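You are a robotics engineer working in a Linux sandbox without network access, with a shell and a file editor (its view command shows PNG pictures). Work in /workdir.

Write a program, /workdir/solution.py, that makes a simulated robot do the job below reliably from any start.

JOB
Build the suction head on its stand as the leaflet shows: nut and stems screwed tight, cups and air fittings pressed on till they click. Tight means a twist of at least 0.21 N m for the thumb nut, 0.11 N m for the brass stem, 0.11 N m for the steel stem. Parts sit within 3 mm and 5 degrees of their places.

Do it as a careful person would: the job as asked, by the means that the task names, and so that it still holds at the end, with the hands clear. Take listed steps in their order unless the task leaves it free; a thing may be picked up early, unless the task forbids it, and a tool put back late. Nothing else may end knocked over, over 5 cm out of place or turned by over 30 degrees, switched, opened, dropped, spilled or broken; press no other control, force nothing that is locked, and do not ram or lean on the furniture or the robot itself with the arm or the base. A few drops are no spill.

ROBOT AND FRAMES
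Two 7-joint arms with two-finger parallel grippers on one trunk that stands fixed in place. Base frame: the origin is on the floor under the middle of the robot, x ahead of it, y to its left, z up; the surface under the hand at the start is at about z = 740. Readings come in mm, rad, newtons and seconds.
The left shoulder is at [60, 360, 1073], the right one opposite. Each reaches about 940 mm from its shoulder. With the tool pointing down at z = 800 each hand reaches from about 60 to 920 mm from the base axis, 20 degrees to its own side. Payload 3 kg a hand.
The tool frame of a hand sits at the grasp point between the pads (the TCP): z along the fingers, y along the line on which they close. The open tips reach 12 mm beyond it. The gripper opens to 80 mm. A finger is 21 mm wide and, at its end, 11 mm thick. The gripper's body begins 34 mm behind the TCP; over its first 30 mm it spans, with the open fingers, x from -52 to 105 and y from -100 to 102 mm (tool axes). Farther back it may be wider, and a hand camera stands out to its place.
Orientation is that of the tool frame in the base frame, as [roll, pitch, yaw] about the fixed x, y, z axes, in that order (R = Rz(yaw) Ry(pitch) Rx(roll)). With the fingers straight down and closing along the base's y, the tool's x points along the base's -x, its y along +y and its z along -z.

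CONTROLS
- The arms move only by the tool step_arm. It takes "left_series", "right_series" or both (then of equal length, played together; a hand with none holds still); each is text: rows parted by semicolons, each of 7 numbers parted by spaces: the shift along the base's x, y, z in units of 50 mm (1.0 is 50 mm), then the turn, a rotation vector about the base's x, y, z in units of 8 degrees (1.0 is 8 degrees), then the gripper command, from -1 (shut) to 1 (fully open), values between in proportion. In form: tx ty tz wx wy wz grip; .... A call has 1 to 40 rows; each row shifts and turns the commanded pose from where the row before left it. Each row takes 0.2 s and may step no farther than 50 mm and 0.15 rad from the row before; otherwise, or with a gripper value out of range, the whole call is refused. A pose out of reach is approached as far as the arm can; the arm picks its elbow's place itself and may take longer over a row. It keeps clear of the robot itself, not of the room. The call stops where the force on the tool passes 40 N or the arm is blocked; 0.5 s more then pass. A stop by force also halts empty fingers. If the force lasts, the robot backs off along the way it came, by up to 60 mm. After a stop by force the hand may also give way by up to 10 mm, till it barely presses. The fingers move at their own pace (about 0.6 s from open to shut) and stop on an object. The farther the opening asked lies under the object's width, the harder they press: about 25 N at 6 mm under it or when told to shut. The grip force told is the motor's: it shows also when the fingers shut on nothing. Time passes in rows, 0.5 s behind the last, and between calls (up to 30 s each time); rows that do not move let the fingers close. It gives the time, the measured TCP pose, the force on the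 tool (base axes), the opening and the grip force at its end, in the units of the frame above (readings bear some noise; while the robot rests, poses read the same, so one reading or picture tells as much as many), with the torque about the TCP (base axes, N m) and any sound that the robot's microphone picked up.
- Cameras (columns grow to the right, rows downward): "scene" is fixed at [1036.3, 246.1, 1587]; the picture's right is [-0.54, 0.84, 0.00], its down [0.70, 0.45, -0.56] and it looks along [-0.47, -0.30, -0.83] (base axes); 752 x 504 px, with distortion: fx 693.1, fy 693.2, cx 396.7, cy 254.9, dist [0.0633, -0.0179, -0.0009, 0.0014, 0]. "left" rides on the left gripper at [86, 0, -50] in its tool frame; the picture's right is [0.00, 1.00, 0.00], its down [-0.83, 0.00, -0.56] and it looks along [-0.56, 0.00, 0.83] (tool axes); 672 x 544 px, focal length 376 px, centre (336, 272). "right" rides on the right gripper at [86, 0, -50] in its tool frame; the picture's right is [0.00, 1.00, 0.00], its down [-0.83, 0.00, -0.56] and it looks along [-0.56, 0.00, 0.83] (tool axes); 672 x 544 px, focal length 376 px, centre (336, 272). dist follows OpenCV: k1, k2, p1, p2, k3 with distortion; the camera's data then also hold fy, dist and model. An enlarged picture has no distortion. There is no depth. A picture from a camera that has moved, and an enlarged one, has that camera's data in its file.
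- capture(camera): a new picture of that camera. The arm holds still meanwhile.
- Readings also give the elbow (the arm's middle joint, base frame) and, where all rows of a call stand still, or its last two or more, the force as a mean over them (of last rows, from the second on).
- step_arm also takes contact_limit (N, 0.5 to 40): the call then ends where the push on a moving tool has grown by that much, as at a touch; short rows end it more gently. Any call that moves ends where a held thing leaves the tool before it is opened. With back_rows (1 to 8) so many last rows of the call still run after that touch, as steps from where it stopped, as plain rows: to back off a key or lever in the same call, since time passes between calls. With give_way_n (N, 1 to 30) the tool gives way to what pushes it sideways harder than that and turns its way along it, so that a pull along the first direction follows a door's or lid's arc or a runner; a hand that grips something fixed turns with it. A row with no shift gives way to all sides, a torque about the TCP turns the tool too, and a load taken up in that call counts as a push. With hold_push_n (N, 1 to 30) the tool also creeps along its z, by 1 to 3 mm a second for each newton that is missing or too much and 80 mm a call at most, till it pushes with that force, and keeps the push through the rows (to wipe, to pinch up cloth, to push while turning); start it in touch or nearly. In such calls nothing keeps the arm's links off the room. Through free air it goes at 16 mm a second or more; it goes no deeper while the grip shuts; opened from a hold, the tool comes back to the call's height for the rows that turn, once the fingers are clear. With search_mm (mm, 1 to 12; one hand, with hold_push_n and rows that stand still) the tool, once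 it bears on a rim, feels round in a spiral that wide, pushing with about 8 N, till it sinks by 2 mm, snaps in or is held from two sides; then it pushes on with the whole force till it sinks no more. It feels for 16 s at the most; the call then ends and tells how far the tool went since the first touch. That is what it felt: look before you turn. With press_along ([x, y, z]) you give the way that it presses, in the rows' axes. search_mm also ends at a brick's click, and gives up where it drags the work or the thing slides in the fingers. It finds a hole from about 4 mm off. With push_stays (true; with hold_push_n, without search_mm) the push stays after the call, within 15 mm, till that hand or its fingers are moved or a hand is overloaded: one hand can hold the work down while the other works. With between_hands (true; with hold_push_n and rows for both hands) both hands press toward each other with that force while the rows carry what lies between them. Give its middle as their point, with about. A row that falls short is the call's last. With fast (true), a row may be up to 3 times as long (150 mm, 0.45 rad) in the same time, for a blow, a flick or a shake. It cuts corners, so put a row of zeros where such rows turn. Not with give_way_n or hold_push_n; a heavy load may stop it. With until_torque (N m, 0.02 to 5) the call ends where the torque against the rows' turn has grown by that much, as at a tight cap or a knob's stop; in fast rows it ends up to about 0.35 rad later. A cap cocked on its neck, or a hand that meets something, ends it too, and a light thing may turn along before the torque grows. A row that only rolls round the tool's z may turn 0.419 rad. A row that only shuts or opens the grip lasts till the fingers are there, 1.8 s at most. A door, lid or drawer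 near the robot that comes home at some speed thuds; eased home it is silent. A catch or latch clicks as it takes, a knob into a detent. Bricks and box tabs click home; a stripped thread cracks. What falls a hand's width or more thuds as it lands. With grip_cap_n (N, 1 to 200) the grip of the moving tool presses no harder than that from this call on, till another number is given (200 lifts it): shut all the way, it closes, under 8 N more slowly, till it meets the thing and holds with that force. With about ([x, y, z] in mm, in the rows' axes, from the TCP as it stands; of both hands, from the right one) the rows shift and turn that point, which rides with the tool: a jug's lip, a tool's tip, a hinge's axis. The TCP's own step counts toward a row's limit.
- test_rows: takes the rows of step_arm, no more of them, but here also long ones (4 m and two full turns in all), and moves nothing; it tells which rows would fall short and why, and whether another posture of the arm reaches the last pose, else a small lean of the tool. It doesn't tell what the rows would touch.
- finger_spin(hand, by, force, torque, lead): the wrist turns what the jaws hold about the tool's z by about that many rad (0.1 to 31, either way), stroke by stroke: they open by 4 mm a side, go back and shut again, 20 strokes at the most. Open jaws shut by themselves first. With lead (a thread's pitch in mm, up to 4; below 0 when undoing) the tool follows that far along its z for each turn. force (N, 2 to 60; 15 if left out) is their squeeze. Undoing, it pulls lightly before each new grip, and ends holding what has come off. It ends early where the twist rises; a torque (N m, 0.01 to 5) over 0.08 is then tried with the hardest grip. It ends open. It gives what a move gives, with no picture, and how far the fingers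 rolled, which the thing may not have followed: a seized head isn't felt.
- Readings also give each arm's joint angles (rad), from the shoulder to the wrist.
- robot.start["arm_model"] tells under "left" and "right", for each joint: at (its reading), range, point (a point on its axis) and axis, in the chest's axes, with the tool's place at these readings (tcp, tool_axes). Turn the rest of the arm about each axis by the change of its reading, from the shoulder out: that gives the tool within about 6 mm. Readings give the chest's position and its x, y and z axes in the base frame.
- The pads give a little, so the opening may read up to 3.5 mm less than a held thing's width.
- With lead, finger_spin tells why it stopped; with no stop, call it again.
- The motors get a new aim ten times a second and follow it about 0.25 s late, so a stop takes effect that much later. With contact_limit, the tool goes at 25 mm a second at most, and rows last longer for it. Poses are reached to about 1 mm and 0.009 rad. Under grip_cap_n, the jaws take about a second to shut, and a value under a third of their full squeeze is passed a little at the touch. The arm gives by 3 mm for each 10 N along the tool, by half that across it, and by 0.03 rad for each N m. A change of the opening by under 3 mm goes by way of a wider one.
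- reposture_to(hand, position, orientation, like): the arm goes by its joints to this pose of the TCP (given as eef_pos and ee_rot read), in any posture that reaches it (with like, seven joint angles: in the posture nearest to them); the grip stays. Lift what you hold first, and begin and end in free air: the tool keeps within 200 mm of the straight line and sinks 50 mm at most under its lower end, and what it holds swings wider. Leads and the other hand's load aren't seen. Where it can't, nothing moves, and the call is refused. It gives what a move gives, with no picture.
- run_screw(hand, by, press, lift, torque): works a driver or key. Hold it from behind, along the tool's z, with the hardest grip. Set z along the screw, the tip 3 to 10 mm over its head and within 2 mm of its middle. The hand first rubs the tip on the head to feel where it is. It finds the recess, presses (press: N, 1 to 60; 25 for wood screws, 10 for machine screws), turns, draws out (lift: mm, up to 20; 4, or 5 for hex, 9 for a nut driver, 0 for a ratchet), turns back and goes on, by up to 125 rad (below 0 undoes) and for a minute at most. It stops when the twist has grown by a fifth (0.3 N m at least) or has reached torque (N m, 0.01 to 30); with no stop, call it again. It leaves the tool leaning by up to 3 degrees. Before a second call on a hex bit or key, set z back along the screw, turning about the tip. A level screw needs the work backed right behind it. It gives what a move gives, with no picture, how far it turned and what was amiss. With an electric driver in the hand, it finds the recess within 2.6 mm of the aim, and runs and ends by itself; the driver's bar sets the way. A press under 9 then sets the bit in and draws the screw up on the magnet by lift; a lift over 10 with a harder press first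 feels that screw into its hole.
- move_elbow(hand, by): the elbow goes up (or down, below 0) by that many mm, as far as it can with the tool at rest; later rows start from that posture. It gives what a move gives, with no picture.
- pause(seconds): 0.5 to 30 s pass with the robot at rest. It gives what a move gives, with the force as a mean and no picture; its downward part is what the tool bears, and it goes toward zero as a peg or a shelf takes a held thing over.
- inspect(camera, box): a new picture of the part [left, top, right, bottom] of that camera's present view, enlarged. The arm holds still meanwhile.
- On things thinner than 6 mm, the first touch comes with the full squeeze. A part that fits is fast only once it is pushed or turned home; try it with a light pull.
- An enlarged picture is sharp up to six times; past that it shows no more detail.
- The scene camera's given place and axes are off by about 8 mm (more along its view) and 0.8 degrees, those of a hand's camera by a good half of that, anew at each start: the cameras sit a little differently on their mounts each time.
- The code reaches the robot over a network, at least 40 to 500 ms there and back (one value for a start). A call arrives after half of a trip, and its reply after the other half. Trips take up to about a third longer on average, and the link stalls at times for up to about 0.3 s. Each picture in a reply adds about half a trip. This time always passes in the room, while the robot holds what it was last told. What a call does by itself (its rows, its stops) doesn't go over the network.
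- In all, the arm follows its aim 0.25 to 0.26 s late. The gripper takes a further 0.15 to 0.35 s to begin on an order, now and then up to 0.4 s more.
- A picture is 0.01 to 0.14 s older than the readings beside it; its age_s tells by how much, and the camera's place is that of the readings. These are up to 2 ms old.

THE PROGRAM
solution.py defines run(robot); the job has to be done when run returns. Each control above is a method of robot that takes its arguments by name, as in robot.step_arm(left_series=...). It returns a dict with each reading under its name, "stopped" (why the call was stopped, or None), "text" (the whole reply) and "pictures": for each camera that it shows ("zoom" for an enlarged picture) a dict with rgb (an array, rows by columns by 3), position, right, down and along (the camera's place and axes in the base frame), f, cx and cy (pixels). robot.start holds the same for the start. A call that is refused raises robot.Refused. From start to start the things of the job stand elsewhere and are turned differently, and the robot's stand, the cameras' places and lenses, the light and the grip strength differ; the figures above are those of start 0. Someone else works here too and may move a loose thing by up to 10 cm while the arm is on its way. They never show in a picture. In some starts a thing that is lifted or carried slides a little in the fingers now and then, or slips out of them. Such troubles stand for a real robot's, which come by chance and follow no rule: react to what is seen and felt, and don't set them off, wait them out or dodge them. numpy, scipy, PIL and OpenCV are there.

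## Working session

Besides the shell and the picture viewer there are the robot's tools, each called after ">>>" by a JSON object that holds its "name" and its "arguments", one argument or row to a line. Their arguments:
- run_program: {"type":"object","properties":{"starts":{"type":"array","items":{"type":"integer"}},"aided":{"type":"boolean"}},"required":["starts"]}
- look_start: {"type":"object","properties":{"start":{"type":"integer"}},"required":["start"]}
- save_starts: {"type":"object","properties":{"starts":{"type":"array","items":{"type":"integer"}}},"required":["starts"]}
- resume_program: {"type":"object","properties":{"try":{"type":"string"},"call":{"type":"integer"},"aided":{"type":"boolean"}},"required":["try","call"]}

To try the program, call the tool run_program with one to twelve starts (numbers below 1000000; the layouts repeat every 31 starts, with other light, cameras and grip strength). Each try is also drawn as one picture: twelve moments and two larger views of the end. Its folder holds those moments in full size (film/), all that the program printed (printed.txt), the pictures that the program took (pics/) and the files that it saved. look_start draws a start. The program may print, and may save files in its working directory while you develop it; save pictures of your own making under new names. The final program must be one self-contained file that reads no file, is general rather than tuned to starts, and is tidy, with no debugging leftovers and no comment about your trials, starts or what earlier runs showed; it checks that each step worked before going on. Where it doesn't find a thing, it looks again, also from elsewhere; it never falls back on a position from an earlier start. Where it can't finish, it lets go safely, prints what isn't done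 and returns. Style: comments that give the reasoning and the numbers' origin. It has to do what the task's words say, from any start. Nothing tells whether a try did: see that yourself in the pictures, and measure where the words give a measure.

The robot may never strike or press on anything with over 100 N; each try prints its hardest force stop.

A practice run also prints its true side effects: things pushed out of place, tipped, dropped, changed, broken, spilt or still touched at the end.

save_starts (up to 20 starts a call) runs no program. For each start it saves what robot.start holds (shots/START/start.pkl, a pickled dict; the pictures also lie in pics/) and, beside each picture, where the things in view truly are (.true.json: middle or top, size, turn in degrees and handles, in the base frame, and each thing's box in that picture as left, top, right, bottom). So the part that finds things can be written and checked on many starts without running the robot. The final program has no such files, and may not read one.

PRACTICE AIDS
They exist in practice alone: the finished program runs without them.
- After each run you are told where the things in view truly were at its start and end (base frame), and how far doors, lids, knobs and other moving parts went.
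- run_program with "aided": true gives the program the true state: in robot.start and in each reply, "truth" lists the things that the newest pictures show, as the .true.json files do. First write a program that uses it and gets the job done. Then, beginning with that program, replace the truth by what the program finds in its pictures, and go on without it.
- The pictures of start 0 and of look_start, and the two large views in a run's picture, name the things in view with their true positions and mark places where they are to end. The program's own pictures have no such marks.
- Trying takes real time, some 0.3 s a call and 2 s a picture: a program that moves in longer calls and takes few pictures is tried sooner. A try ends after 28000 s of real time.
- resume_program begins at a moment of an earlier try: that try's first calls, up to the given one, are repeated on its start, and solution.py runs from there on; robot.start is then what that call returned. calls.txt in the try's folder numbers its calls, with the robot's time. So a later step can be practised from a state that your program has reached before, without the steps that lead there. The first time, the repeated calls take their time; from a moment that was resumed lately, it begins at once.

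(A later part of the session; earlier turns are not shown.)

```bash
cd /workdir && cat src/40_arm.py src/50_space.py src/55_bench.py
```

```text
# ---------------------------------------------------------------------------
# An arm: what it can reach, and its controls in terms of poses.
# ---------------------------------------------------------------------------

POINTING_DOWN = np.diag([-1.0, 1.0, -1.0])


def tool_axes(yaw, lean=(0, 0, 0)):
    """Fingers down and turned by yaw (at 0 the camera is on the robot's side), then leant by a rotation vector."""
    return turn(lean) @ turn(UP * yaw) @ POINTING_DOWN


def pitched(yaw, pitch=0.0):
    """Fingers down, turned by yaw and tipped about the closing line; above 0 the camera's side rises."""
    return tool_axes(yaw) @ turn([0, pitch, 0])


def staring(point, distance, axes):
    """The tool's pose at which its camera has a point in the middle of the picture, so far away."""
    return Pose(point - axes @ LENS.out([0, 0, distance]), axes)


def yaw_and_lean(axes):
    lean = swing(-UP, axes[:, 2])
    return bearing((lean.T @ axes @ POINTING_DOWN)[:, 0]), turn_of(lean)


def line(start, end, step, long_way=False):
    """Poses from start to end, one for each row; a row may turn 0.15 rad (task sheet)."""
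    (yaw, lean), (end_yaw, end_lean) = yaw_and_lean(start.R), yaw_and_lean(end.R)
    spin = wrap(end_yaw - yaw)
    spin -= 2 * np.pi * np.sign(spin) * long_way
    count = max(1, int(np.ceil(max(length(end.p - start.p) / step, np.hypot(spin, length(end_lean - lean)) / 0.135))))
    return [Pose(start.p + (end.p - start.p) * share, tool_axes(yaw + spin * share, lean + (end_lean - lean) * share))
            for share in np.arange(1, count + 1) / count]


class Joints:
    """The arm's model from robot.start, to tell beforehand whether and how it reaches a pose."""

    # Straighter than this the elbow gains next to no reach, and the arm falls short.
    LEAST_BEND = 0.72

    def __init__(self, start, name):
        model = start["arm_model"][name]
        chest = Pose(start["chest position"], np.transpose(start["chest axes"]))
        self.at = np.array(model["at"])
        self.points, self.axes = chest.out(model["point"]), unit(np.array(model["axis"]) @ chest.R.T)
        self.tool = chest @ Pose(model["tcp"], Rotation.from_matrix(np.transpose(model["tool_axes"])).as_matrix())
        self.low, self.high = np.array(model["range"]).T + [[0.08], [-0.08]]
        self.low[3] = self.LEAST_BEND
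        self.shoulder = self.points[0]

    def forward(self, angles):
        """The tool's pose, and a point and the axis of each joint."""
        R, p, points, axes = np.eye(3), np.zeros(3), [], []
        for point, axis, angle in zip(self.points, self.axes, angles - self.at):
            points.append(R @ point + p)
            axes.append(R @ axis)
            R = R @ turn(axis * angle)
            p = points[-1] - R @ point
        return Pose(p, R) @ self.tool, np.array(points), np.array(axes)

    def solve(self, pose, angles=None):
        """Joint angles for a pose, with the elbow up, or None.
        From given angles it does as the robot does in one row: the least change, so the elbow drifts."""
        upright_elbow = angles is None
        if upright_elbow:
            angles = self.at.copy()
            swivel = bearing(pose.p - self.shoulder) - bearing(self.tool.p - self.shoulder)
            angles[0] += swivel * self.axes[0, 2]
            middle = (self.low[6] + self.high[6]) / 2
            spin = yaw_and_lean(pose.R)[0] - yaw_and_lean(self.tool.R)[0] - swivel
            angles[6] = middle + wrap(angles[6] + spin * self.axes[6, 2] - middle)
        for _ in range(25):
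            tool, points, axes = self.forward(angles)
            error = np.r_[pose.p - tool.p, 300 * cv2.Rodrigues(pose.R @ tool.R.T)[0].ravel()]
            if length(error) < 1.0:
                return angles
            slopes = np.r_[np.cross(axes, tool.p - points).T, 300 * axes.T]
            inverse = slopes.T @ np.linalg.inv(slopes @ slopes.T + 100 * np.eye(6))
            lift = -0.1 * angles[2] * np.eye(7)[2] * upright_elbow
            step = inverse @ (error - slopes @ lift) + lift
            angles = np.clip(angles + step * min(1, 0.5 / np.abs(step).max()), self.low, self.high)
        return None

    def body(self, angles):
        """Balls (centres and radii) that cover the arm from the elbow on, and then the hand."""
        tool, points, axes = self.forward(angles)
        wrist, back, across = points[4], axes[4] * np.sign(axes[4] @ (points[3] - points[4])), axes[5]
        arm = [(wrist + back * along, 66) for along in (0, 80, 160, 240, 320, 384)]
        arm += [(wrist + back * along + across * side, 58) for along in (0, 80) for side in (-65, 65)]
        arm += [(points[3] + axes[3] * side, 66) for side in (-60, 60)] + [(points[2], 66)]
        arm += [(tool.out([0, 0, z]), 52) for z in (-200, -250)]
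        hand = [(tool.out(centre), 60) for centre in ([0, -65, -85], [0, 65, -85], [0, 0, -20], [65, 0, -75], [0, 0, -140])]
        return np.array([ball[0] for ball in arm + hand]), np.array([ball[1] for ball in arm + hand]), len(arm)

    def may_reach(self, pose):
        """A quick first test: the wrist's distance from the shoulder (719 mm with the arm straight)."""
        flange = pose.out([0, 0, -207]) - self.shoulder
        along = flange @ pose.axis
        return np.hypot(along, length(flange - along * pose.axis) - 88) < 715


class Arm:
    def __init__(self, robot, name):
        self.robot, self.name = robot, name
        self.joints, self.camera = Joints(robot.start, name), Camera()
        self.side = np.sign(self.joints.shoulder[1])
        self.order = 80.0  # the opening asked for
        # The part in the hand, the plan it was taken by, and its pose in the tool frame: then, and now.
        self.load = self.plan = self.taken = self.hold = None
        self.read(robot.start)

    def read(self, reply):
        self.pose = Pose(reply[self.name + "_eef_pos"],
                         Rotation.from_euler("xyz", reply[self.name + "_ee_rot"]).as_matrix())
        self.width = reply[self.name + "_gripper_width"]
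        self.angles = np.array(reply[self.name + "_joint angles"])
        self.force = np.array(reply.get(self.name + "_mean force", reply[self.name + "_contact_force"]))
        self.moment = np.array(reply[self.name + "_moment"])
        self.stopped, self.text = reply["stopped"], reply["text"]
        if self.load:
            self.load.pose = self.pose @ self.hold

    def ask(self, control, **arguments):
        try:
            return getattr(self.robot, control)(**arguments)
        except self.robot.Refused as refusal:
            raise Setback(f"{control} was refused: {refusal}") from refusal

    def call(self, control, **arguments):
        self.read(self.ask(control, **arguments))
        if self.load and ("left the tool" in (self.stopped or "") or self.width < 3):
            part = self.load
            self.read(self.ask("pause", seconds=1.0))
            if self.width < 3:
                self.load = None
                part.forget()
                self.grip(10)
            raise Setback(f"the {part.name} has slipped")
        return not self.stopped

    def follow(self, poses, **options):
        """Steps through the poses, counted from where the tool is. False if it was stopped on the way."""
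        rows = [[*((b.p - a.p) / 50), *(np.degrees(turn_of(b.R @ a.R.T)) / 8), self.order / 40 - 1]
                for a, b in zip([self.pose] + poses, poses)]
        for first in range(0, len(rows), 40):
            series = "; ".join(" ".join(f"{value:.5f}" for value in row) for row in rows[first:first + 40])
            if not self.call("step_arm", **{self.name + "_series": series}, **options):
                return False
        return True

    def move(self, pose, step=30, **options):
        return self.follow(line(self.pose, pose, step), **options)

    def rest(self, rows=2, **options):
        return self.follow([self.pose] * rows, **options)

    def settle(self, pose, within=0.5, tries=3):
        """The joints stick by up to a millimetre, so the last bit across goes by the readings."""
        for _ in range(tries):
            if length((pose.p - self.pose.p)[:2]) < within:
                break
            self.follow([Pose([*pose.p[:2], self.pose.p[2]], self.pose.R)] * 2)

    def grip(self, width):
        self.order = float(np.clip(width, 0, 80))
        self.rest(1)

    def view(self, point=None, size=None):
        """A picture: all of it, or enlarged to so many mm round a point."""
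        if point is None:
            return self.as_view(self.ask("capture", camera=self.name)["pictures"][self.name])
        whole = self.robot.start["pictures"][self.name]
        frame = np.array(whole["rgb"].shape[1::-1])
        local = (self.pose @ LENS @ self.camera.error).into(point)
        # Past six times an enlarged picture shows no more (task sheet).
        half = frame / 2 * np.clip(size * whole["f"] / local[2] / frame[1], 1 / 6, 0.98)
        centre = np.clip(local[:2] / local[2] * whole["f"] + [whole["cx"], whole["cy"]], half, frame - half)
        return self.as_view(self.enlarged(np.r_[centre - half, centre + half]))

    def enlarged(self, corners):
        return self.ask("inspect", camera=self.name, box=[int(v) for v in corners])["pictures"]["zoom"]

    def panorama(self):
        """The whole view with twice the detail, put together from its four quarters."""
        height, width = np.array(self.robot.start["pictures"][self.name]["rgb"].shape[:2]) // 2
        return self.as_view(mosaic([[self.enlarged([x, y, x + width, y + height]) for x in (0, width)] for y in (0, height)]))

    def as_view(self, picture):
        self.camera.compare(picture["position"], (self.pose @ LENS).p)
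        return View(picture, self.camera, fingers(self.pose, self.width))


# ---------------------------------------------------------------------------
# Free space: how near a pose comes to things, and ways from one pose to another.
# ---------------------------------------------------------------------------

class Space:
    """What one arm has to keep clear of, as it is known now."""

    FAR = 30.0  # gaps are told up to this width
    TRAVEL_GAP = 20.0  # over half a row's step, so that nothing is passed through between two rows

    def __init__(self, bench, arm, things=None, around=None):
        """The other arm counts as at home: it is sent there before this one moves."""
        self.arm, self.table, self.leaflet, self.stand = arm, bench.table, bench.leaflet, bench.stand
        self.cloud = np.concatenate([thing.cloud for thing in things or bench.things()])
        if around is not None:
            self.cloud = self.cloud[np.linalg.norm(self.cloud[:, :2] - around[:2], axis=1) < 230]
        other = bench.other(arm)
        self.balls, self.radii, _ = other.joints.body(other.joints.solve(bench.home(other)))

    def hand_gap(self, tool, width, most=FAR):
        hand = Hand(width)
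        return min(hand.lowest(tool) - self.table, hand.gap(tool, self.cloud, most))

    def thing_gap(self, thing):
        return min(self.FAR, thing.gap(self.cloud), thing.cloud[:, 2].min() - self.table)

    def arm_gap(self, angles):
        centres, radii, count = self.arm.joints.body(angles)
        apart = np.linalg.norm(centres[:, None] - self.balls, axis=2) - radii[:, None] - self.radii
        wall = WALL - self.stand.pose.into(centres)[:, 1] - radii
        return min(apart.min(), wall.min(), (self.leaflet.distance(centres[:count]) - radii[:count]).min(),
                   (centres[:count, 2] - radii[:count]).min() - self.table)

    def reaches(self, tool):
        """Whether the arm gets there without touching the wall, the leaflet or the other arm."""
        if not self.arm.joints.may_reach(tool):
            return False
        angles = self.arm.joints.solve(tool)
        return angles is not None and self.arm_gap(angles) > 8

    def gap(self, tool):
        """For the hand as it is now, with its load."""
        gap = self.hand_gap(tool, max(self.arm.width, self.arm.order))
        return min(gap, self.thing_gap(Thing(self.arm.load.shape, tool @ self.arm.hold))) if self.arm.load else gap

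    def allows(self, poses):
        """Near its two ends a way may be as close to things as the ends are."""
        ends = [(end.p, self.gap(end)) for end in (self.arm.pose, poses[-1])]
        angles = self.arm.angles
        arm_gap = min(5, self.arm_gap(angles) - 1)
        for pose in poses:
            angles = self.arm.joints.solve(pose, angles)
            need = min([self.TRAVEL_GAP] + [gap - 1 + 0.1 * length(pose.p - p) for p, gap in ends])
            if angles is None or self.arm_gap(angles) < arm_gap or self.gap(pose) < need:
                return False
        return True

    def lowest(self, tool):
        """Height of the lowest point of the hand and its load above the table."""
        load = [(tool @ self.arm.hold).out(self.arm.load.shape.cloud)[:, 2].min()] if self.arm.load else []
        return min([Hand(self.arm.width).lowest(tool)] + load) - self.table

    def route(self, goal, step=36):
        """Up, across and down. The lowest way is taken, as a load may slip, but none under 85 mm:
        that clears any loose part, also one that isn't where it was seen."""
        start = self.arm.pose
        for height in (0, 85, 130, 175, 230, 300, 360):
            if height == 0 and length(goal.p[:2] - start.p[:2]) > 30:
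                continue
            a, b = (end.raised(max(0.0, height - self.lowest(end))) for end in (start, goal))
            # The last choice is by a place in front of the shoulder, where the wrist is free to turn.
            detour = Pose([520, 130 * self.arm.side, max(a.p[2], b.p[2])], tool_axes(-0.6 * self.arm.side))
            for corners, long_way in (([a, b], False), ([a, b], True), ([a, detour, b], False)):
                legs = zip([start] + corners, corners + [goal])
                poses = [pose for c, d in legs if c is not d and (length(c.p - d.p) > 0.1 or c.R.tolist() != d.R.tolist())
                         for pose in line(c, d, step, long_way and c is a and d is b)]
                if not poses or self.allows(poses):
                    return poses
        return None


# ---------------------------------------------------------------------------
# The bench as it is known, and the looking that keeps it known.
# ---------------------------------------------------------------------------

NO_SHIFT = np.zeros((1, 3))


class Bench:
    # Places and yaws from which a hand's camera, 20 degrees off the vertical, takes in the whole bench.
    # The fingertips then are 360 mm up, a hand's width over the leaflet.
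    LOOKOUTS = [([400, -60, 460], 0.0), ([600, 230, 450], -1.57), ([800, -20, 450], -3.13)]

    def __init__(self, robot):
        self.arms = [Arm(robot, "left"), Arm(robot, "right")]
        self.working = self.arms[0]
        self.table = 740.0  # "about", by the task sheet; measured along with the stand
        self.stand = self.tray = self.leaflet = self.mat = None
        self.bare = np.zeros(Chart.GRID.shape[:2], bool)  # where the mat holds nothing but known things
        self.parts = parts_of_the_job()
        self.swing = 0.0  # pins and dowels have play, so the head can swing about its stud by a degree or two
        self.blocked = []  # tool poses on the way down to which the hand met something

    # What is where.

    def other(self, arm):
        return self.arms[arm is self.arms[0]]

    def loose(self):
        return [part for part in self.parts if part.pose and not part.done and all(part is not arm.load for arm in self.arms)]

    def fixed(self):
        return [self.stand, self.tray, self.leaflet] + [part for part in self.parts if part.done]

    def things(self):
        return self.fixed() + self.loose()

    def near(self, thing, within=60):
        return [other for other in self.things() if other is not thing and other.gap(thing.cloud[::5]) < within]

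    def seat(self, part):
        return self.stand.pose @ upright([0, 0, 0], self.swing) @ part.seat

    def swung(self, swing):
        self.swing = swing
        for part in self.parts:
            if part.done:
                part.pose = self.seat(part)

    def workplace(self):
        """The mat in front of the leaflet, as far as a tipped hand reaches; parts may overhang its edge."""
        shoulders = np.min([np.linalg.norm((Chart.GRID - arm.joints.shoulder)[..., :2], axis=2) for arm in self.arms], axis=0)
        return (self.mat > -12) & (self.leaflet.pose.into(Chart.GRID)[..., 1] < 10) & (shoulders < 940)

    def toll(self, arm):
        """What it costs a plan to change arms, and to bring in one whose camera isn't checked yet."""
        return 0.4 * (arm is not self.working) + 0.8 * (not arm.camera.known)

    def places(self, part, tilt=0.0):
        """Free places on the mat for a part, as (cost, pose), cheapest first. Good ones are near,
        well away from other things and from the mat's edge, and in easy reach of a hand that points down."""
        def clearance(blocked):
            return ndimage.distance_transform_edt(~blocked) * Chart.CELL

        free = clearance(footprint([thing for thing in self.things() if thing is not part]) | ~(self.bare & self.workplace()))
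        prices = 0.04 * np.maximum(0, 35 - free) + 0.03 * np.maximum(0, 55 - clearance(footprint([self.stand]))) \
            + 0.04 * np.maximum(0, 50 - self.mat) + 99 * (free < 10)
        spots = Chart.GRID[::8, ::8][free[::8, ::8] > 14] + UP * self.table
        away = np.linalg.norm((spots - part.middle)[:, :2], axis=1)
        reach = np.min([self.toll(arm) + 0.02 * np.maximum(0, np.linalg.norm((spots - arm.joints.shoulder)[:, :2], axis=1) - 700)
                        for arm in self.arms], axis=0)
        places = []
        for yaw in np.arange(0, 6.2, np.pi / 4) if tilt else np.arange(0, part.period, np.pi / 4) if part.period else [0.0]:
            outline = part.resting(np.zeros(3), yaw, tilt).out(part.shape.cloud[::9])
            costs = prices[Chart.cells(spots[:, None] + outline)].max(1) + reach + 0.003 * away + 0.5 * (away < 25)
            for _ in range(3 if tilt or part.period else 8):
                if len(costs) and costs.min() < 99:
                    spot = spots[costs.argmin()]
                    places.append((costs.min(), part.resting(spot, yaw, tilt)))
                    costs[np.linalg.norm(spots - spot, axis=1) < 45] = 99
        return sorted(places, key=lambda place: place[0])

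    # Getting about.

    def home(self, arm):
        """High in front of the shoulder, out of the other arm's way. Any nearer, and the elbow would swing outward."""
        return Pose([540, 360 * arm.side, self.table + 500], tool_axes(0))

    def go(self, arm, goal):
        """Brings a hand to a pose by a free way, with the other one at home."""
        self.go_home(self.other(arm))
        self.working = arm
        self.travel(arm, goal)

    def go_home(self, arm):
        if length(arm.pose.p - self.home(arm).p) > 30:
            self.travel(arm, self.home(arm))

    def travel(self, arm, goal):
        poses = Space(self, arm).route(goal)
        if poses is None or (abs(arm.angles[2]) > 0.6 and arm.angles[1] > 0.3):
            # The elbow has drifted to one side; on top, it leaves the arm the most room.
            arm.call("move_elbow", hand=arm.name, by=100)
            note("elbow", arm.angles, poses is None, arm.stopped)
            poses = Space(self, arm).route(goal)
        if poses is None:
            raise Setback(f"there is no free way for the {arm.name} hand")
        if not arm.follow(poses + [goal]):
            raise Setback(f"the {arm.name} hand was stopped on its way: {arm.stopped}")
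        if length(arm.pose.p - goal.p) > 8:
            raise Setback(f"the {arm.name} hand fell short")

    # Looking.

    def lookouts(self):
        return [staring(np.array(place) + UP * self.table, 0, pitched(yaw, 0.25)) for place, yaw in self.LOOKOUTS]

    def first_look(self):
        """Finds the stand and the leaflet. Till then the hands stay above anything that a bench may hold."""
        left, right = self.arms
        for arm in self.arms:
            arm.move(arm.pose.raised(max(0.0, self.table + 390 - arm.pose.p[2])), 40)
        right.move(self.home(right), 45)
        views = []
        for pose in self.lookouts():
            left.follow(line(left.pose, pose, 45) + [pose] * 2)
            views.append(left.panorama())
        left.camera.cast = np.median([c for c in (mat_colour(view.rgb) for view in views) if c is not None], axis=0)
        self.stand = find_stand(views, self.table)
        fit(self.stand, views, [15, 15, 4, 0, 0, 0.1], (10, 7, 5, 3, 2, 1.5, 1), cameras=[left.camera])
        self.table = self.stand.pose.p[2]
        self.tray = Thing(TRAY, self.stand.pose @ TRAY_ON_BENCH)
        self.leaflet = find_leaflet(views, self.stand)
        fit(self.leaflet, views, [15, 15, 0, 0, 0, 0.1], (16, 12, 8, 5, 3, 2))
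        self.mat = mat_outline(views, self.table)
        return views

    def viewpoint(self, arm, point, distance, yaw, pitch, space):
        """A free pose from which the camera looks at a point, as near to the wish as can be."""
        for more, turned, tipped in sorted(itertools.product((0, 40, 90), np.arange(-3, 3.1, 0.3), (0, 0.3, -0.3, 0.6)),
                                           key=lambda c: c[0] / 80 + abs(c[1]) + 1.5 * abs(c[2])):
            pose = staring(point, distance + more, pitched(yaw + turned, pitch + tipped))
            if arm.joints.may_reach(pose) and space.lowest(pose) > 85 and space.hand_gap(pose, 80) > 20 \
                    and space.reaches(pose) and in_sight(point[None], (pose @ LENS).p, [self.leaflet])[0]:
                return pose
        raise Setback("there is no place to look from")

    def calibrate(self, arm, views):
        """The camera's mount is off by some mm. Seen from all round, the stand stays put only if that is allowed for."""
        seat, space = self.stand.pose.out([0, 0, SEAT_TOP]), Space(self, arm)
        ahead = bearing(seat - arm.joints.shoulder)
        first = arm is self.arms[0]
        arm.order = 80.0
        for yaw, pitch in ((-3.0, 0.0), (-2.0, 0.7), (-1.0, 0.0), (0.2, 0.0), (1.4, 0.5)):
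            self.go(arm, self.viewpoint(arm, seat, 170, ahead + yaw * arm.side, pitch, space))
            views = views + [arm.view(seat, 110)]
            if not first and len(views) < 4:
                views.append(arm.view())
        if not first:
            arm.camera.cast = np.median([c for c in (mat_colour(view.rgb) for view in views[1:4:2]) if c is not None], axis=0)
        freedom = [5, 5, 4, 0, 0, 0.02] if first else [0.5, 0.5, 0.3, 0, 0, 0.002]
        share = fit(self.stand, views, freedom, (2, 1.5, 1, 0.7, 0.5, 0.4) if first else (10, 7, 5, 3, 2, 1, 0.7, 0.5, 0.4),
                    others=self.near(self.stand), cameras=[arm.camera])
        note("calibrated", arm.name, share, self.stand.pose.p, self.stand.pose.yaw, arm.camera.shift, arm.camera.error.p)
        arm.camera.known = True
        self.table = self.stand.pose.p[2]
        self.tray.pose = self.stand.pose @ TRAY_ON_BENCH

    def views_of(self, spot, distance, size):
        """Pictures of a place, so many mm across, from three sides."""
        arm, views = self.working if self.working.camera.known else self.arms[0], []
        ahead, space = bearing(spot - arm.joints.shoulder), Space(self, arm)
        arm.order = 80.0
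        for yaw in (-2.7, -1.0, 0.7)[::-1 if arm.angles[6] > -0.8 else 1]:
            self.go(arm, self.viewpoint(arm, spot, distance, ahead + yaw * arm.side, 0.15, space))
            views.append(arm.view(spot, size))
        return views

    def stand_on_support(self, part):
        """A part that stands has its foot at the height of what is under it, which is known better than pictures tell."""
        if part.pose.tilt < 0.01:
            plumb = part.pose.out(part.shape.middle * [1, 1, 0]) + UP * np.arange(5, -5, -0.1)[:, None]
            solid = np.min([plumb[:, 2] - self.table] + [thing.distance(plumb) for thing in self.near(part, 10)], axis=0) < 0.05
            if solid.any() and not solid[0]:
                part.pose = part.pose.raised(plumb[solid.argmax(), 2] - part.pose.p[2])

    def survey(self, views, region):
        """Forgets the parts in the region that are no longer where they were, and looks for all that are missing:
        the plain ones first, so that they are ruled out for the rest."""
        for part in self.loose():
            if region[Chart.cells(part.middle)] \
                    and best_match(part.shape, [part.pose], square(3, 1.5), views, 2, self.near(part))[0] < 0.65 * part.sure:
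                note("gone", part.name)
                part.forget()
        for part in (self.parts[k] for k in (2, 0, 1, 4, 5, 8, 7, 9, 10, 6, 3)):
            if part.pose is None:
                score, pose = Finder(views, self.things(), self.table, region).search(part)
                note("search", part.name, score, pose and pose.p, pose and pose.tilt)
                if score > 0.8 * part.sure:
                    part.pose = pose
                    self.stand_on_support(part)
        seen = Chart.layers(views, "mat", self.table).max(0)
        bare = ndimage.binary_closing((seen.filled(0) > 0.5) | footprint(self.things(), 8), iterations=3)
        self.bare = np.where(region & ~np.ma.getmaskarray(seen), bare, self.bare)

    def look_round(self, spot):
        """Someone may move a thing by 100 mm (task sheet); one that fell seldom gets farther."""
        spot = np.array([*spot[:2], self.table + 15])
        self.survey(self.views_of(spot, 280, 320), self.workplace() & (np.linalg.norm((Chart.GRID - spot)[..., :2], axis=2) < 135))

    def look_all_over(self):
        arm, views = self.arms[0], []
        arm.order = 80.0
        for pose in self.lookouts():
            self.go(arm, pose)
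            views.append(arm.panorama())
        self.survey(views, self.workplace())

    def seek(self, part):
        """Looks where it was last, then all over, then at one piece of the bench after the other from nearer by."""
        if part.last_place is not None:
            self.look_round(part.last_place)
        if part.pose is None:
            self.look_all_over()
        for spot in Chart.GRID[20::85, 20::85][ndimage.binary_dilation(self.workplace(), iterations=20)[20::85, 20::85]]:
            if part.pose is None:
                self.look_round(spot)
        if part.pose is None:
            raise Setback(f"the {part.name} is nowhere to be seen")

    def examine(self, part):
        """How a part lies that doesn't stand has to be measured from close by and from several sides."""
        views = self.views_of(part.middle, 170 + part.shape.radius, 2.2 * part.shape.radius + 40)
        others, before = self.near(part), part.pose
        part.pose = best_match(part.shape, [part.pose], square(6, 1.5), views, 2, others)[1]
        share = fit(part, views, [3, 3, 3, 0.2, 0.2, 0.2], (3, 2, 1.5, 1, 0.7, 0.5, 0.4), others)
        score = likeness(part, NO_SHIFT, views, 1, others)[0]
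        note("examined", part.name, part.pose.p - before.p, before.tilt, part.pose.tilt, share, score)
        part.examined = True
        if score < 0.7 * part.sure:
            part.forget()
```

```bash
cd /workdir && cat src/60_grips.py; cat src/37_finder.py
```

```text
# ---------------------------------------------------------------------------
# Choosing a grip that is free both where the part is and where it is to go.
# ---------------------------------------------------------------------------

HOVER = 50.0  # so far above a grip the camera has the part near the middle of its picture


class Grip:
    """The pads on one of a part's bands, the hand tipped about the closing line and set off to one side."""

    def __init__(self, band, pitch, offset, cost):
        self.along, lowest, self.width = band
        self.pitch, self.cost, self.thin = pitch, cost, 0 < lowest < 2
        tool = Pose([offset, 0, 0], pitched(0, pitch))
        heights = np.arange(-20, 20, 0.1)
        self.local = tool.raised(lowest - heights[self.under_pads(tool.into(heights[:, None] * UP), 0)].min(initial=20))
        if abs(pitch) < 1.2:
            # A tipped finger's corner must stay above what the part stands on.
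            self.local = self.local.raised(max(0.0, 1.3 - Hand(0).lowest(self.local, fingers_only=True)))

    @staticmethod
    def under_pads(points, margin):
        return (np.abs(points[:, 0]) < 10.5 - margin) & (points[:, 2] > -5.5 + margin) & (points[:, 2] < 12 - margin)

    def tool(self, pose, spin):
        return pose @ upright([self.along, 0, 0], spin) @ self.local

    def suits(self, part):
        """The pads meet the band before anything else of the hand meets the part, and cover enough of it."""
        points = self.tool(Pose(), np.pi / 2 * (part.shape is FLANGE)).into(part.shape.cloud)
        touching = np.abs(np.abs(points[:, 1]) - self.width / 2) < 1.0
        return (touching & self.under_pads(points, 2.5)).sum() >= 2 and Hand(self.width + 4).gap(Pose(), points, 5) > 1


@functools.lru_cache
def grips_for(part, pitches, offsets=(0, 3, -3, 6, -6, 8, -8)):
    """Cheapest first. Tipped with the camera's side up, the hand has more room and a steeper view than the other way."""
    grips = [Grip(band, pitch, offset, 0.5 * rank + 2.5 * abs(pitch) + 0.3 * (pitch < 0) + 0.12 * abs(offset))
             for (rank, band), pitch, offset in itertools.product(enumerate(part.bands), pitches, offsets)
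             if (band[1] < 0) == (abs(pitch) > np.pi / 2)]
    return sorted((grip for grip in grips if grip.suits(part)), key=lambda grip: grip.cost)


def mounting_grips(part):
    """What is screwed on has to lie along the tool's z."""
    return grips_for(part, (0,), (0,)) if part.twist else grips_for(part, (0, 0.15, -0.15, 0.3, -0.3, 0.45) + (0.75, 0.85, 0.95, 1.05) * (part.shape is FITTING))


def moving_grips(part):
    """To set a lying part up, the hand is tipped one way as it takes it and the other way as it sets it down."""
    if part.pose.tilt < 0.5:
        return grips_for(part, (0, 0.15, -0.15, 0.3, -0.3, 0.45, -0.45, 0.6))
    return grips_for(part, tuple(side * pitch for pitch in np.arange(0.3, 2.9, 0.075) for side in (1, -1)))


class Plan:
    """Which arm takes a part with which grip, turned how about the part's axis at either end, and opened how far."""

    def __init__(self, arm, grip, take, leave, goal):
        self.arm, self.grip, self.goal = arm, grip, goal
        (take_cost, self.spin, self.opening), (leave_cost, self.goal_spin, self.release) = take, leave
        self.cost = grip.cost + take_cost + leave_cost


class Planner:
    SPINS = np.arange(24) * np.pi / 12

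    def __init__(self, bench, part, things=None):
        self.bench, self.part = bench, part
        self.things = [thing for thing in things or bench.things() if thing is not part]
        self.spaces, self.rooms = {}, {}

    def spins(self, pose):
        """The tool arm is gripped across; a part that doesn't stand is gripped with the closing line level."""
        if self.part.shape is ARM:
            return [0.0, np.pi]
        if abs(np.sin(pose.tilt)) < 0.25:
            return self.SPINS
        spin = bearing(pose.R[2])
        return [spin, spin + np.pi]

    def space(self, arm, pose):
        if (arm, pose) not in self.spaces:
            self.spaces[arm, pose] = Space(self.bench, arm, self.things, pose.p)
        return self.spaces[arm, pose]

    def room(self, space, grip, pose, spin):
        """(cost, opening) of the hand coming down over the part; None where there is no room for it."""
        if (grip, pose, spin) not in self.rooms:
            tool, found = grip.tool(pose, spin), None
            for play, price in ((7, 0.6), (14, 0)):
                opening = grip.width + play
                if space.hand_gap(tool, opening, 2) < 1.0:
                    break
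                # The gap to what the part stands on is left aside by counting from 4 mm up.
                gap = min(space.hand_gap(tool.raised(height), opening, 6) for height in (4, 15, 28, HOVER))
                own = min(Hand(opening).gap(tool.raised(height), pose.out(self.part.shape.cloud), 3.5) for height in (0, 8, 20))
                if gap > 1.2 and own > 1.5:
                    found = min(found or (9, 0), (price + 0.4 * max(0, 5 - min(gap, own + 2)), opening))
            self.rooms[grip, pose, spin] = found
        return self.rooms[grip, pose, spin]

    def best_stance(self, arm, grip, pose, spins):
        """(cost, spin, opening) of the best way for this arm to have the part there; None if there is none."""
        choices, best = [], None
        for spin in spins:
            tool = grip.tool(pose, spin)
            tried = any(length(tool.p - bad.p) < 12 and abs(tool.R[:, 1] @ bad.R[:, 1]) > 0.9 and tool.axis @ bad.axis > 0.98
                        for bad in self.bench.blocked)
            if tool.axis[2] < -0.3 and arm.joints.may_reach(tool) and not tried:
                # The middle of the wrist's range lies 0.78 rad to the inside of the arm's direction.
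                aside = wrap(yaw_and_lean(tool.R)[0] - bearing(tool.p - arm.joints.shoulder) + 0.78 * arm.side)
                choices.append((0.06 * aside ** 2 + 0.5 * (1 + tool.axis[2]), spin, tool))
        for cost, spin, tool in sorted(choices, key=lambda choice: choice[0]):
            space = self.space(arm, pose)
            room = None if best and cost >= best[0] - 0.05 else self.room(space, grip, pose, spin)
            if room and (not best or cost + room[0] < best[0]) \
                    and space.reaches(tool) and space.reaches(tool.raised(HOVER + 30)):
                best = (cost + room[0], spin, room[1])
        return best

    def can_take(self, grips, dearest):
        return any((self.best_stance(arm, grip, self.part.pose, self.spins(self.part.pose)) or [9])[0] < dearest
                   for grip in grips for arm in self.bench.arms)

    def leave(self, arm, grip, spin, goals, dearest=np.inf):
        """The cheapest of the goals for a part held like that, as (stance, goal); None if there is none."""
        best = None
        for cost, goal in goals:
            if cost < dearest - 0.2:
                # With holes to line up, the turn at the goal follows from the turn at the start.
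                spins = spin + np.arange(0, 6.2, self.part.period) if self.part.period else self.spins(goal)
                stance = self.best_stance(arm, grip, goal, spins)
                if stance and cost + stance[0] < dearest:
                    dearest = cost + stance[0]
                    best = ((dearest, *stance[1:]), goal)
        return best

    def plan(self, grips, goals):
        """The cheapest plan to bring the part to one of the goals, given as (cost, pose); None if there is none."""
        part, best, least = self.part, None, min([cost for cost, _ in goals], default=0)
        for grip, arm in itertools.product(grips, self.bench.arms):
            toll = self.bench.toll(arm)
            for spins in [[spin] for spin in self.spins(part.pose)] if part.period else [self.spins(part.pose)]:
                spare = best.cost - grip.cost - toll if best else np.inf
                take = spare > least + 0.3 and self.best_stance(arm, grip, part.pose, spins)
                leave = take and self.leave(arm, grip, take[1], goals, spare - take[0])
                if leave:
                    best = Plan(arm, grip, (take[0] + toll, *take[1:]), *leave)
        return best


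def heights_of(things, table):
    """Chart of the height above the table of what a part could lie on; pins and the like are left out."""
    chart = np.zeros(Chart.GRID.shape[:2], np.float32)
    for thing in things:
        cloud, cells = thing.cloud, Chart.cells(thing.cloud)
        np.maximum.at(chart, cells, cloud[:, 2] - table)
    return ndimage.grey_opening(ndimage.grey_closing(chart, 5), 5)


def footprint(things, margin=0):
    """Chart of what the things cover, seen from above, with a margin round them."""
    chart = np.zeros(Chart.GRID.shape[:2], np.uint8)
    for thing in things:
        hull = cv2.convexHull(np.column_stack(Chart.cells(thing.cloud)[::-1]).astype(np.int32))
        cv2.fillConvexPoly(chart, hull, 1)
        cv2.polylines(chart, [hull], True, 1, 1 + round(2 * margin / Chart.CELL))
    return chart > 0


class Finder:
    """Looks for parts in a set of views, within a region of the chart, among the things known already."""

    def __init__(self, views, known, table, region):
        self.views, self.table = views, table
        self.known = [thing for thing in known if thing.shape is not LEAFLET]
        self.floor = heights_of(self.known, table)
        self.bare = ndimage.maximum_filter(self.floor, 3) < 2
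        self.region = region & (self.floor < 19)
        self.clear = ndimage.binary_erosion(region, iterations=8) & (ndimage.maximum_filter(self.floor, 7) < 2)

    def chart(self, colour, height):
        """A colour's evidence at a height above the mat, or above the plate, arm or tray (10 to 16 mm up)."""
        low, high = (Chart.colour(self.views, colour, self.table + height + more) for more in (0, 12))
        return np.where(self.floor < 5, low, high) * self.region

    def spots(self, part, lying):
        """Likely places: patches of its colour on the bare mat and on the fixtures, and whatever isn't mat."""
        colour, height, size = part.cue
        patch = self.chart(colour, 8 if lying else height)
        odd = 1 - Chart.layers(self.views, "mat", self.table + 8).max(0).filled(1)
        spots = []
        for chart, most in ((patch * self.bare, 3), (odd * self.clear, 4), (patch * ~self.bare, 4)):
            spots += [spot for spot in Chart.peaks(chart, size, 0.03, most) if all(length(spot - s) > 8 for s in spots)]
        return [spot + UP * self.table for spot in spots]

    def fixtures(self):
        """Spots all over the fixtures, where a part may not stand out by its colour."""
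        return Chart.GRID[::12, ::12][(ndimage.maximum_filter(self.floor, 9) > 2)[::12, ::12] & self.region[::12, ::12]] \
            + UP * self.table

    def arm_poses(self, spot):
        """The tool arm is long: first its pale patch is matched on the chart."""
        chart = self.chart("pale", 10) * self.bare
        outline = ARM.solids[0].lines[0][::4] - ARM.middle
        points = np.concatenate([outline * [0.95, 0.75, 0], outline * [1.06, 1.35, 0]])
        signs, middles, best = np.repeat([1, -0.7], len(outline)), spot + square(80, 5), (-np.inf, None)
        for yaw in np.radians(np.arange(0, 360, 5)):
            near = middles[np.abs((middles - spot) @ level(yaw + np.pi / 2)) < 12]
            scores = chart[Chart.cells(near[:, None] + points @ turn(UP * yaw).T)] @ signs
            if scores.max() > best[0]:
                best = (scores.max(), upright(near[scores.argmax()], yaw))
        return [best[1] @ upright([0, 0, 0], more) @ Pose(-ARM.middle * [1, 1, 0]) for more in (-0.04, 0, 0.04)]

    def match(self, part, poses, spot, reach):
        """The best of the poses round a spot, on any of the surfaces there."""
        under = np.unique(np.round(self.floor[Chart.cells(spot + square(reach, 6))] / 8) * 8)
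        shifts = np.concatenate([square(reach, 3) + UP * z for z in {0, *under[under < 19]}])
        score, pose = best_match(part.shape, poses, shifts, self.views, 3.5)
        if score < 0.2:
            return 0.0, None
        thing, leaning = Thing(part.shape, pose), 0.15 * (pose.tilt > 0.1)
        near = [other for other in self.known if other.gap(thing.cloud) < 25]
        fit(thing, self.views, [3, 3, 2, leaning, leaning, 0.2], (3, 2, 1.2), near)
        if not self.possible(thing, near):
            return 0.0, None
        return float(likeness(thing, np.zeros((1, 3)), self.views, 2, near)[0]), thing.pose

    def possible(self, thing, near):
        """It neither floats (a washer's height is allowed for, as that may be unseen yet) nor is sunk in anything."""
        cloud = thing.cloud
        gaps = np.min([cloud[:, 2] - self.table] + [other.distance(cloud) for other in near], axis=0)
        twin = any(length(other.middle - thing.middle) < 9 for other in near)
        return -4.2 < gaps.min() < 10 and np.mean(gaps < -3) < 0.05 and not twin and self.region[Chart.cells(thing.middle)]

    def trials(self, part):
        """From the usual to the rare: the likeness that makes a trial needless, poses, a spot and how far round it."""
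        for spot in self.spots(part, False):
            yield part.sure, self.arm_poses(spot) if part.shape is ARM else part.poses(spot, [0]), spot, 12
        lying = self.spots(part, True) if len(part.topples) else []
        for spot in lying:
            yield part.sure, part.poses(spot, part.topples), spot, 18
        for spot in self.fixtures() if part.shape is not ARM else []:
            yield 0.85 * part.sure, part.poses(spot, [0]), spot, 12
        # Propped on an edge, a part may have any tilt.
        for spot in lying:
            yield 0.85 * part.sure, part.poses(spot, np.radians([35, 110, 145])), spot, 12

    def search(self, part):
        """The likeliest pose, as (likeness, pose)."""
        best = (0.0, None)
        for enough, *trial in self.trials(part):
            if best[0] > enough:
                break
            best = max(best, self.match(part, *trial), key=lambda match: match[0])
        return best
```

```bash
cd /workdir && cat src/70_job.py
```

```text
# ---------------------------------------------------------------------------
# Taking, carrying and fitting the parts.
# ---------------------------------------------------------------------------

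DOWN = [0, 0, -1]


class Hands:
    """The single moves of the job, each checked by sight and by feel."""

    def __init__(self, bench):
        self.bench = bench

    def sight(self, arm, part):
        """Finds a part again, close to where it is thought to be, from where the hand is. Tells how far off that was."""
        views, others = [arm.view(part.middle, 2.2 * part.shape.radius + 20)], self.bench.near(part)
        if part.shape is ARM:
            views.append(arm.view(part.pose.p, 90))
        turning = 0.1 * bool(part.period or part.pose.tilt > 0.01)
        thing = Thing(part.shape, best_match(part.shape, [part.pose], square(6, 1.5), views, 2, others, True)[1])
        share = fit(thing, views, [3, 3, 0, 0, 0, turning], others=others)
        score = likeness(thing, NO_SHIFT, views, 1, others, True)[0]
        note("sight", part.name, thing.pose.p - part.pose.p, wrap(thing.pose.yaw - part.pose.yaw), share, score)
        if score < 0.6 * part.sure or share < 0.5:
            part.forget()
            raise Setback(f"the {part.name} isn't where it should be")
        off, part.pose = length(thing.middle - part.middle), thing.pose
        return off

    def check_hold(self, arm):
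        """Measures how far the part has slid down between the fingers. One picture tells no depth,
        so the part is kept on the plumb line on which it was taken."""
        part = arm.load
        view = arm.view(part.pose.p if part.shape is ARM else part.middle - 8 * UP, min(110, 2.2 * part.shape.radius + 35))
        pose, slides, found = view.tool @ arm.hold, np.arange(-1.5, 48, 1.5), []
        scores = likeness(Thing(part.shape, pose), -slides[:, None] * UP, [view], 2, past_fingers=True)
        for slide in {0.0, slides[scores.argmax()]}:
            thing = Thing(part.shape, pose.raised(-slide))
            share = fit(thing, [view], [0.03, 0.03, 1.5, 0, 0, 0.03 * bool(part.period)])
            score = likeness(thing, NO_SHIFT, [view], 1, past_fingers=True)[0]
            note("hold", part.name, slide, thing.pose.p - pose.p, wrap(thing.pose.yaw - pose.yaw), share, score, arm.width)
            found.append((share * score * (0.8 if slide else 1), share, thing.pose))
        _, share, pose = max(found, key=lambda match: match[0])
        if share > 0.45:
            arm.hold = view.tool.inverse() @ pose
        if share < 0.3 or length(arm.hold.p - arm.taken.p) > 4:
            raise Setback(f"the {part.name} has slid in the fingers")

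    def take(self, part, plan):
        """False if the part turns out to stand a little elsewhere, so that the plan has to be made anew."""
        arm, bench = plan.arm, self.bench
        if not arm.camera.known:
            bench.calibrate(arm, [])
        arm.order = plan.opening
        bench.go(arm, plan.grip.tool(part.pose, plan.spin).raised(HOVER))
        if self.sight(arm, part) > 2.5:
            return False
        tool = plan.grip.tool(part.pose, plan.spin)
        # On a thin part every millimetre of pad counts, so the fingertips feel for what it lies on.
        arm.follow([tool.raised(HOVER - 5)] + line(tool.raised(HOVER - 5), tool.raised(5), 10), contact_limit=6)
        if not arm.stopped:
            arm.move(tool.raised(-1.8 * plan.grip.thin), 2, contact_limit=3)
        if arm.pose.p[2] > tool.p[2] + 2.5:
            bench.blocked.append(tool)
            part.forget()
            raise Setback(f"the hand met something beside the {part.name}")
        arm.grip(0)
        note("width", arm.width, plan.grip.width, arm.pose.p - tool.p)
        # The pads give by up to 3.5 mm (task sheet).
        if not -4 < arm.width - plan.grip.width < 2.5:
            part.forget()
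            arm.grip(plan.opening)
            raise Setback(f"the fingers didn't close on the {part.name} as they should")
        # Closing, the pads bring it to their middle and square to them.
        hold = arm.pose.inverse() @ part.pose
        for axis in (2, 0) if part.shape is ARM else (2,):
            hold.R = swing(hold.R[:, axis], hold.R[:, axis] * [1, 0, 1]) @ hold.R
        centre = plan.grip.tool(Pose(), plan.spin).p
        hold.p += arm.pose.into(part.pose.out(centre)) - hold.out(centre)
        hold.p[1] -= hold.out(centre)[1]
        arm.load, arm.hold, arm.taken, arm.plan = part, hold, hold, plan
        part.examined = False
        arm.move(arm.pose.raised(HOVER), 15)
        self.check_hold(arm)
        return True

    def leaving(self, arm, plan, goal):
        """The tool's pose that puts the part, as it is held now, at the goal."""
        return goal @ upright([0, 0, 0], plan.goal_spin - plan.spin) @ arm.hold.inverse()

    def let_go(self, arm, opening):
        arm.load = None
        arm.grip(opening)

    def rise(self, arm, by=HOVER):
        if by > 1 and not arm.move(arm.pose.raised(by), 12, contact_limit=15):
            raise Setback(f"the {arm.name} hand is caught")

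    def put_down(self, part, plan):
        """Down till it touches the mat: that holds also if it hangs lower than was thought."""
        arm = plan.arm
        self.bench.go(arm, self.leaving(arm, plan, plan.goal).raised(HOVER))
        tool = self.leaving(arm, plan, plan.goal)
        if arm.move(tool.raised(5), 8, contact_limit=4):
            arm.move(tool.raised(-4), 1.5, contact_limit=3)
        note("put down", part.name, arm.pose.p - tool.p, arm.force, bool(arm.stopped))
        self.let_go(arm, plan.release)
        part.pose = (plan.goal @ upright([0, 0, 0], plan.goal_spin - plan.spin)).shifted((arm.pose.p - tool.p) * [1, 1, 0])
        self.rise(arm)
        self.sight(arm, part)

    def measure_head(self, arm, guide, spot):
        """Finds the flange or the tool arm on the stand, and with it how far the head has swung. Gives its place."""
        bench = self.bench
        views, others = [arm.view(spot, 85), arm.view()], bench.near(guide) + [arm.load] * bool(arm.load)
        poses = [bench.seat(guide).turned(UP * (swing - bench.swing)) for swing in np.arange(-0.05, 0.051, 0.01)]
        thing = Thing(guide.shape, best_match(guide.shape, poses, square(1.5, 1.5), views, 1.5, others, True)[1])
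        share = fit(thing, views, [1, 1, 0, 0, 0, 0.015], others=others)
        off = thing.pose.p - bench.seat(guide).p
        note("head", off, bench.swing, wrap(thing.pose.yaw - bench.stand.pose.yaw), share)
        if share < 0.45 or length(off) > 2.5:
            return np.zeros(3)
        bench.swung(wrap(thing.pose.yaw - bench.stand.pose.yaw))
        return off

    def line_up(self, part, plan):
        """Brings the part over its seat, measures both once more, and gives the tool's pose with the part seated."""
        arm, bench, off = plan.arm, self.bench, np.zeros(3)
        bench.go(arm, self.leaving(arm, plan, bench.seat(part)).raised(max(HOVER, part.entry + 15)))
        flange, _, tool_arm = bench.parts[:3]
        if flange.done and part is not tool_arm:
            off = self.measure_head(arm, tool_arm if tool_arm.done else flange, bench.seat(part).p + UP * part.entry)
        self.check_hold(arm)
        return self.leaving(arm, plan, bench.seat(part).shifted(off))

    def enter(self, arm, part, tool):
        """Lowers the part till it bears. Where that is on a rim or a pin, it is felt round for the way in."""
        def left():
            return arm.pose.p[2] - tool.p[2]

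        if arm.move(tool.raised(part.entry + 3), 12, contact_limit=6):
            arm.settle(tool, 0.4)
            arm.move(arm.pose.raised(-left() - 2), 3, contact_limit=5)
        note("lower", part.name, arm.pose.p - tool.p, arm.force, bool(arm.stopped))
        for width in (3, 4, 6):
            if left() < part.driven + 1.8 or left() > part.entry + 3.5:
                break
            if part.period and left() < part.entry - 4 or part.period and width > 3:
                # Its holes have to meet two pins: under a light push it is turned to and fro.
                hub = part.pose.p
                arm.follow([arm.pose.turned(UP * 0.07 * np.sin(a), hub) for a in np.arange(1, 17) * np.pi / 8],
                           hold_push_n=4, press_along=DOWN, give_way_n=4)
                note("wiggle", arm.pose.p - tool.p, arm.force, arm.stopped)
            if left() > part.driven + 1.8:
                arm.rest(5, hold_push_n=8, search_mm=width, press_along=DOWN)
                note("search", arm.pose.p - tool.p, arm.force, arm.stopped)
        if left() > part.driven + 1.8:
            raise Setback(f"the {part.name} doesn't go in")

    def screw(self, arm, part, tool):
        arm.load = None
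        for _ in range(5):
            arm.call("finger_spin", hand=arm.name, by=31, force=15, torque=1.5 * part.twist, lead=1.25)
            note("spin", arm.pose.p - tool.p, arm.width, arm.text[arm.text.find("fingers rolled"):].replace("\n", " "))
            if arm.stopped:
                break
        arm.order = arm.width

    def press(self, arm, part, tool):
        for push in (10, 15, 20, 25, 30):
            arm.rest(5, hold_push_n=push, press_along=DOWN)
            note("press", push, arm.pose.p - tool.p, arm.force, arm.width, arm.stopped, "click" in arm.text)
            if "click" in arm.text:
                break

    def mount(self, part, plan):
        arm, bench = plan.arm, self.bench
        tool = self.line_up(part, plan)
        checkpoint(self, "over " + part.name)
        self.enter(arm, part, tool)
        if part.twist:
            self.screw(arm, part, tool)
        elif part.clicks:
            self.press(arm, part, tool)
        self.let_go(arm, plan.release)
        part.pose, part.done = bench.seat(part), True
        self.rise(arm)
        if part.shape in (FLANGE, ARM):
            self.measure_head(arm, part, part.pose.p + 20 * UP)
        self.sight(arm, part)
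        part.pose = bench.seat(part)


# ---------------------------------------------------------------------------
# The job: what to do next, and what to do when a step has failed.
# ---------------------------------------------------------------------------

class Job:
    SETBACKS = 8  # for each part
    STEPS = 30

    def __init__(self, robot):
        self.bench = Bench(robot)
        self.hands = Hands(self.bench)

    def in_the_way(self, part):
        """A loose part that has to go first: it lies on this one or at its seat, or could not be reached afterward."""
        bench = self.bench
        seated = Thing(part.shape, bench.seat(part))
        zone = footprint([seated], 6)
        for other in bench.loose():
            if other is part:
                continue
            on_it = other.gap(part.cloud) < 2.5 and other.middle[2] > part.cloud[:, 2].min() + 4
            if on_it or zone[Chart.cells(other.cloud)].any():
                return other
            if seated.gap(other.cloud) < 130:
                now, then = (Planner(bench, other, bench.fixed() + more) for more in ([], [seated]))
                if not then.can_take(moving_grips(other), 1.5) and now.can_take(moving_grips(other), 1.5):
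                    return other
        return None

    def hindrances(self, part, grips, goals):
        """The loose parts for which alone there is no plan, the nearest to the hand first."""
        plan = Planner(self.bench, part, self.bench.fixed()).plan(grips, goals)
        if plan is None:
            return []
        stances = [(Hand(plan.opening), plan.grip.tool(part.pose, plan.spin)), (Hand(plan.release), plan.grip.tool(plan.goal, plan.goal_spin))]
        gaps = [(min(hand.gap(tool.raised(height), other.cloud, 5) for hand, tool in stances for height in (0, 15, 28, HOVER)), other)
                for other in self.bench.loose() if other is not part]
        return [other for gap, other in sorted(gaps, key=lambda pair: pair[0]) if gap < 2]

    def set_aside(self, part, waiting=()):
        """Stands a part up on a free place in easy reach. One that is upside down is laid on its side first."""
        bench = self.bench
        if part.pose.tilt > 0.01 and not part.examined:
            return bench.examine(part)
        grips, goals = moving_grips(part), bench.places(part, part.topples[0] if part.pose.tilt > 2.1 and len(part.topples) else 0.0)
        plan = Planner(bench, part).plan(grips, goals)
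        note("aside", part.name, plan and (plan.arm.name, round(plan.cost, 2), round(plan.grip.pitch, 2), plan.grip.local.p, plan.goal.p))
        if plan is None:
            others = [other for other in self.hindrances(part, grips, goals) if other not in waiting]
            if not others:
                part.forget()
                raise Setback(f"there is no way to grip the {part.name}")
            self.set_aside(others[0], (*waiting, part))
        elif self.hands.take(part, plan):
            self.hands.put_down(part, plan)

    def advance(self, part):
        """One step toward having the part in its place."""
        bench = self.bench
        if part.pose is None:
            cover = [other for other in bench.loose() if other.pose.tilt > 0.01]
            return self.set_aside(cover[0]) if cover and part.last_place is None else bench.seek(part)
        other = self.in_the_way(part)
        if other or part.pose.tilt > 0.01:
            return self.set_aside(other or part)
        goals = [(0.0, bench.seat(part))]
        plan = Planner(bench, part).plan(mounting_grips(part), goals)
        note("plan", part.name, plan and (plan.arm.name, round(plan.cost, 2), plan.grip.pitch, plan.grip.along, plan.grip.local.p, plan.goal.p))
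        if plan is None:
            self.set_aside((self.hindrances(part, mounting_grips(part), goals) + [part])[0])
        elif self.hands.take(part, plan):
            self.hands.mount(part, plan)

    def recover(self):
        """Gets the hand up and empty: a part that it still holds is set down on a free place."""
        arm = self.bench.working
        if arm.load:
            part, plan = arm.load, arm.plan
            self.hands.rise(arm, max(0.0, HOVER - Space(self.bench, arm).lowest(arm.pose)))
            tilt = 0.0 if abs(plan.grip.pitch) < 1.2 else part.topples[0]
            leave = Planner(self.bench, part).leave(arm, plan.grip, plan.spin, self.bench.places(part, tilt))
            self.hands.put_down(part, Plan(arm, plan.grip, (0, plan.spin, plan.opening), *leave))
        self.hands.rise(arm, max(0.0, 85 - Space(self.bench, arm).lowest(arm.pose)))

    def build(self):
        bench = self.bench
        views = bench.first_look()
        bench.calibrate(bench.arms[0], views)
        bench.survey(views, bench.workplace())
        self.assemble()

    def assemble(self):
        for part in self.bench.parts:
            setbacks, troubled = 0, False
            for _ in range(self.STEPS):
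                if part.done:
                    break
                try:
                    if troubled:
                        self.recover()
                    troubled = False
                    checkpoint(self, "step " + part.name)
                    self.advance(part)
                except Setback as setback:
                    note("SETBACK", setback)
                    setbacks, troubled = setbacks + 1, True
                    if setbacks >= self.SETBACKS:
                        raise
            if not part.done:
                raise Setback(f"the {part.name} can't be got to its place")


def run(robot):
    job = Job(robot)
    try:
        job.build()
    except Setback as setback:
        print(f"Giving up: {setback}.")
    for arm in job.bench.arms:
        job.bench.go_home(arm)
    undone = [part.name for part in job.bench.parts if not part.done]
    print("Not done: " + ", ".join(undone) if undone else "The suction head is built.")
```

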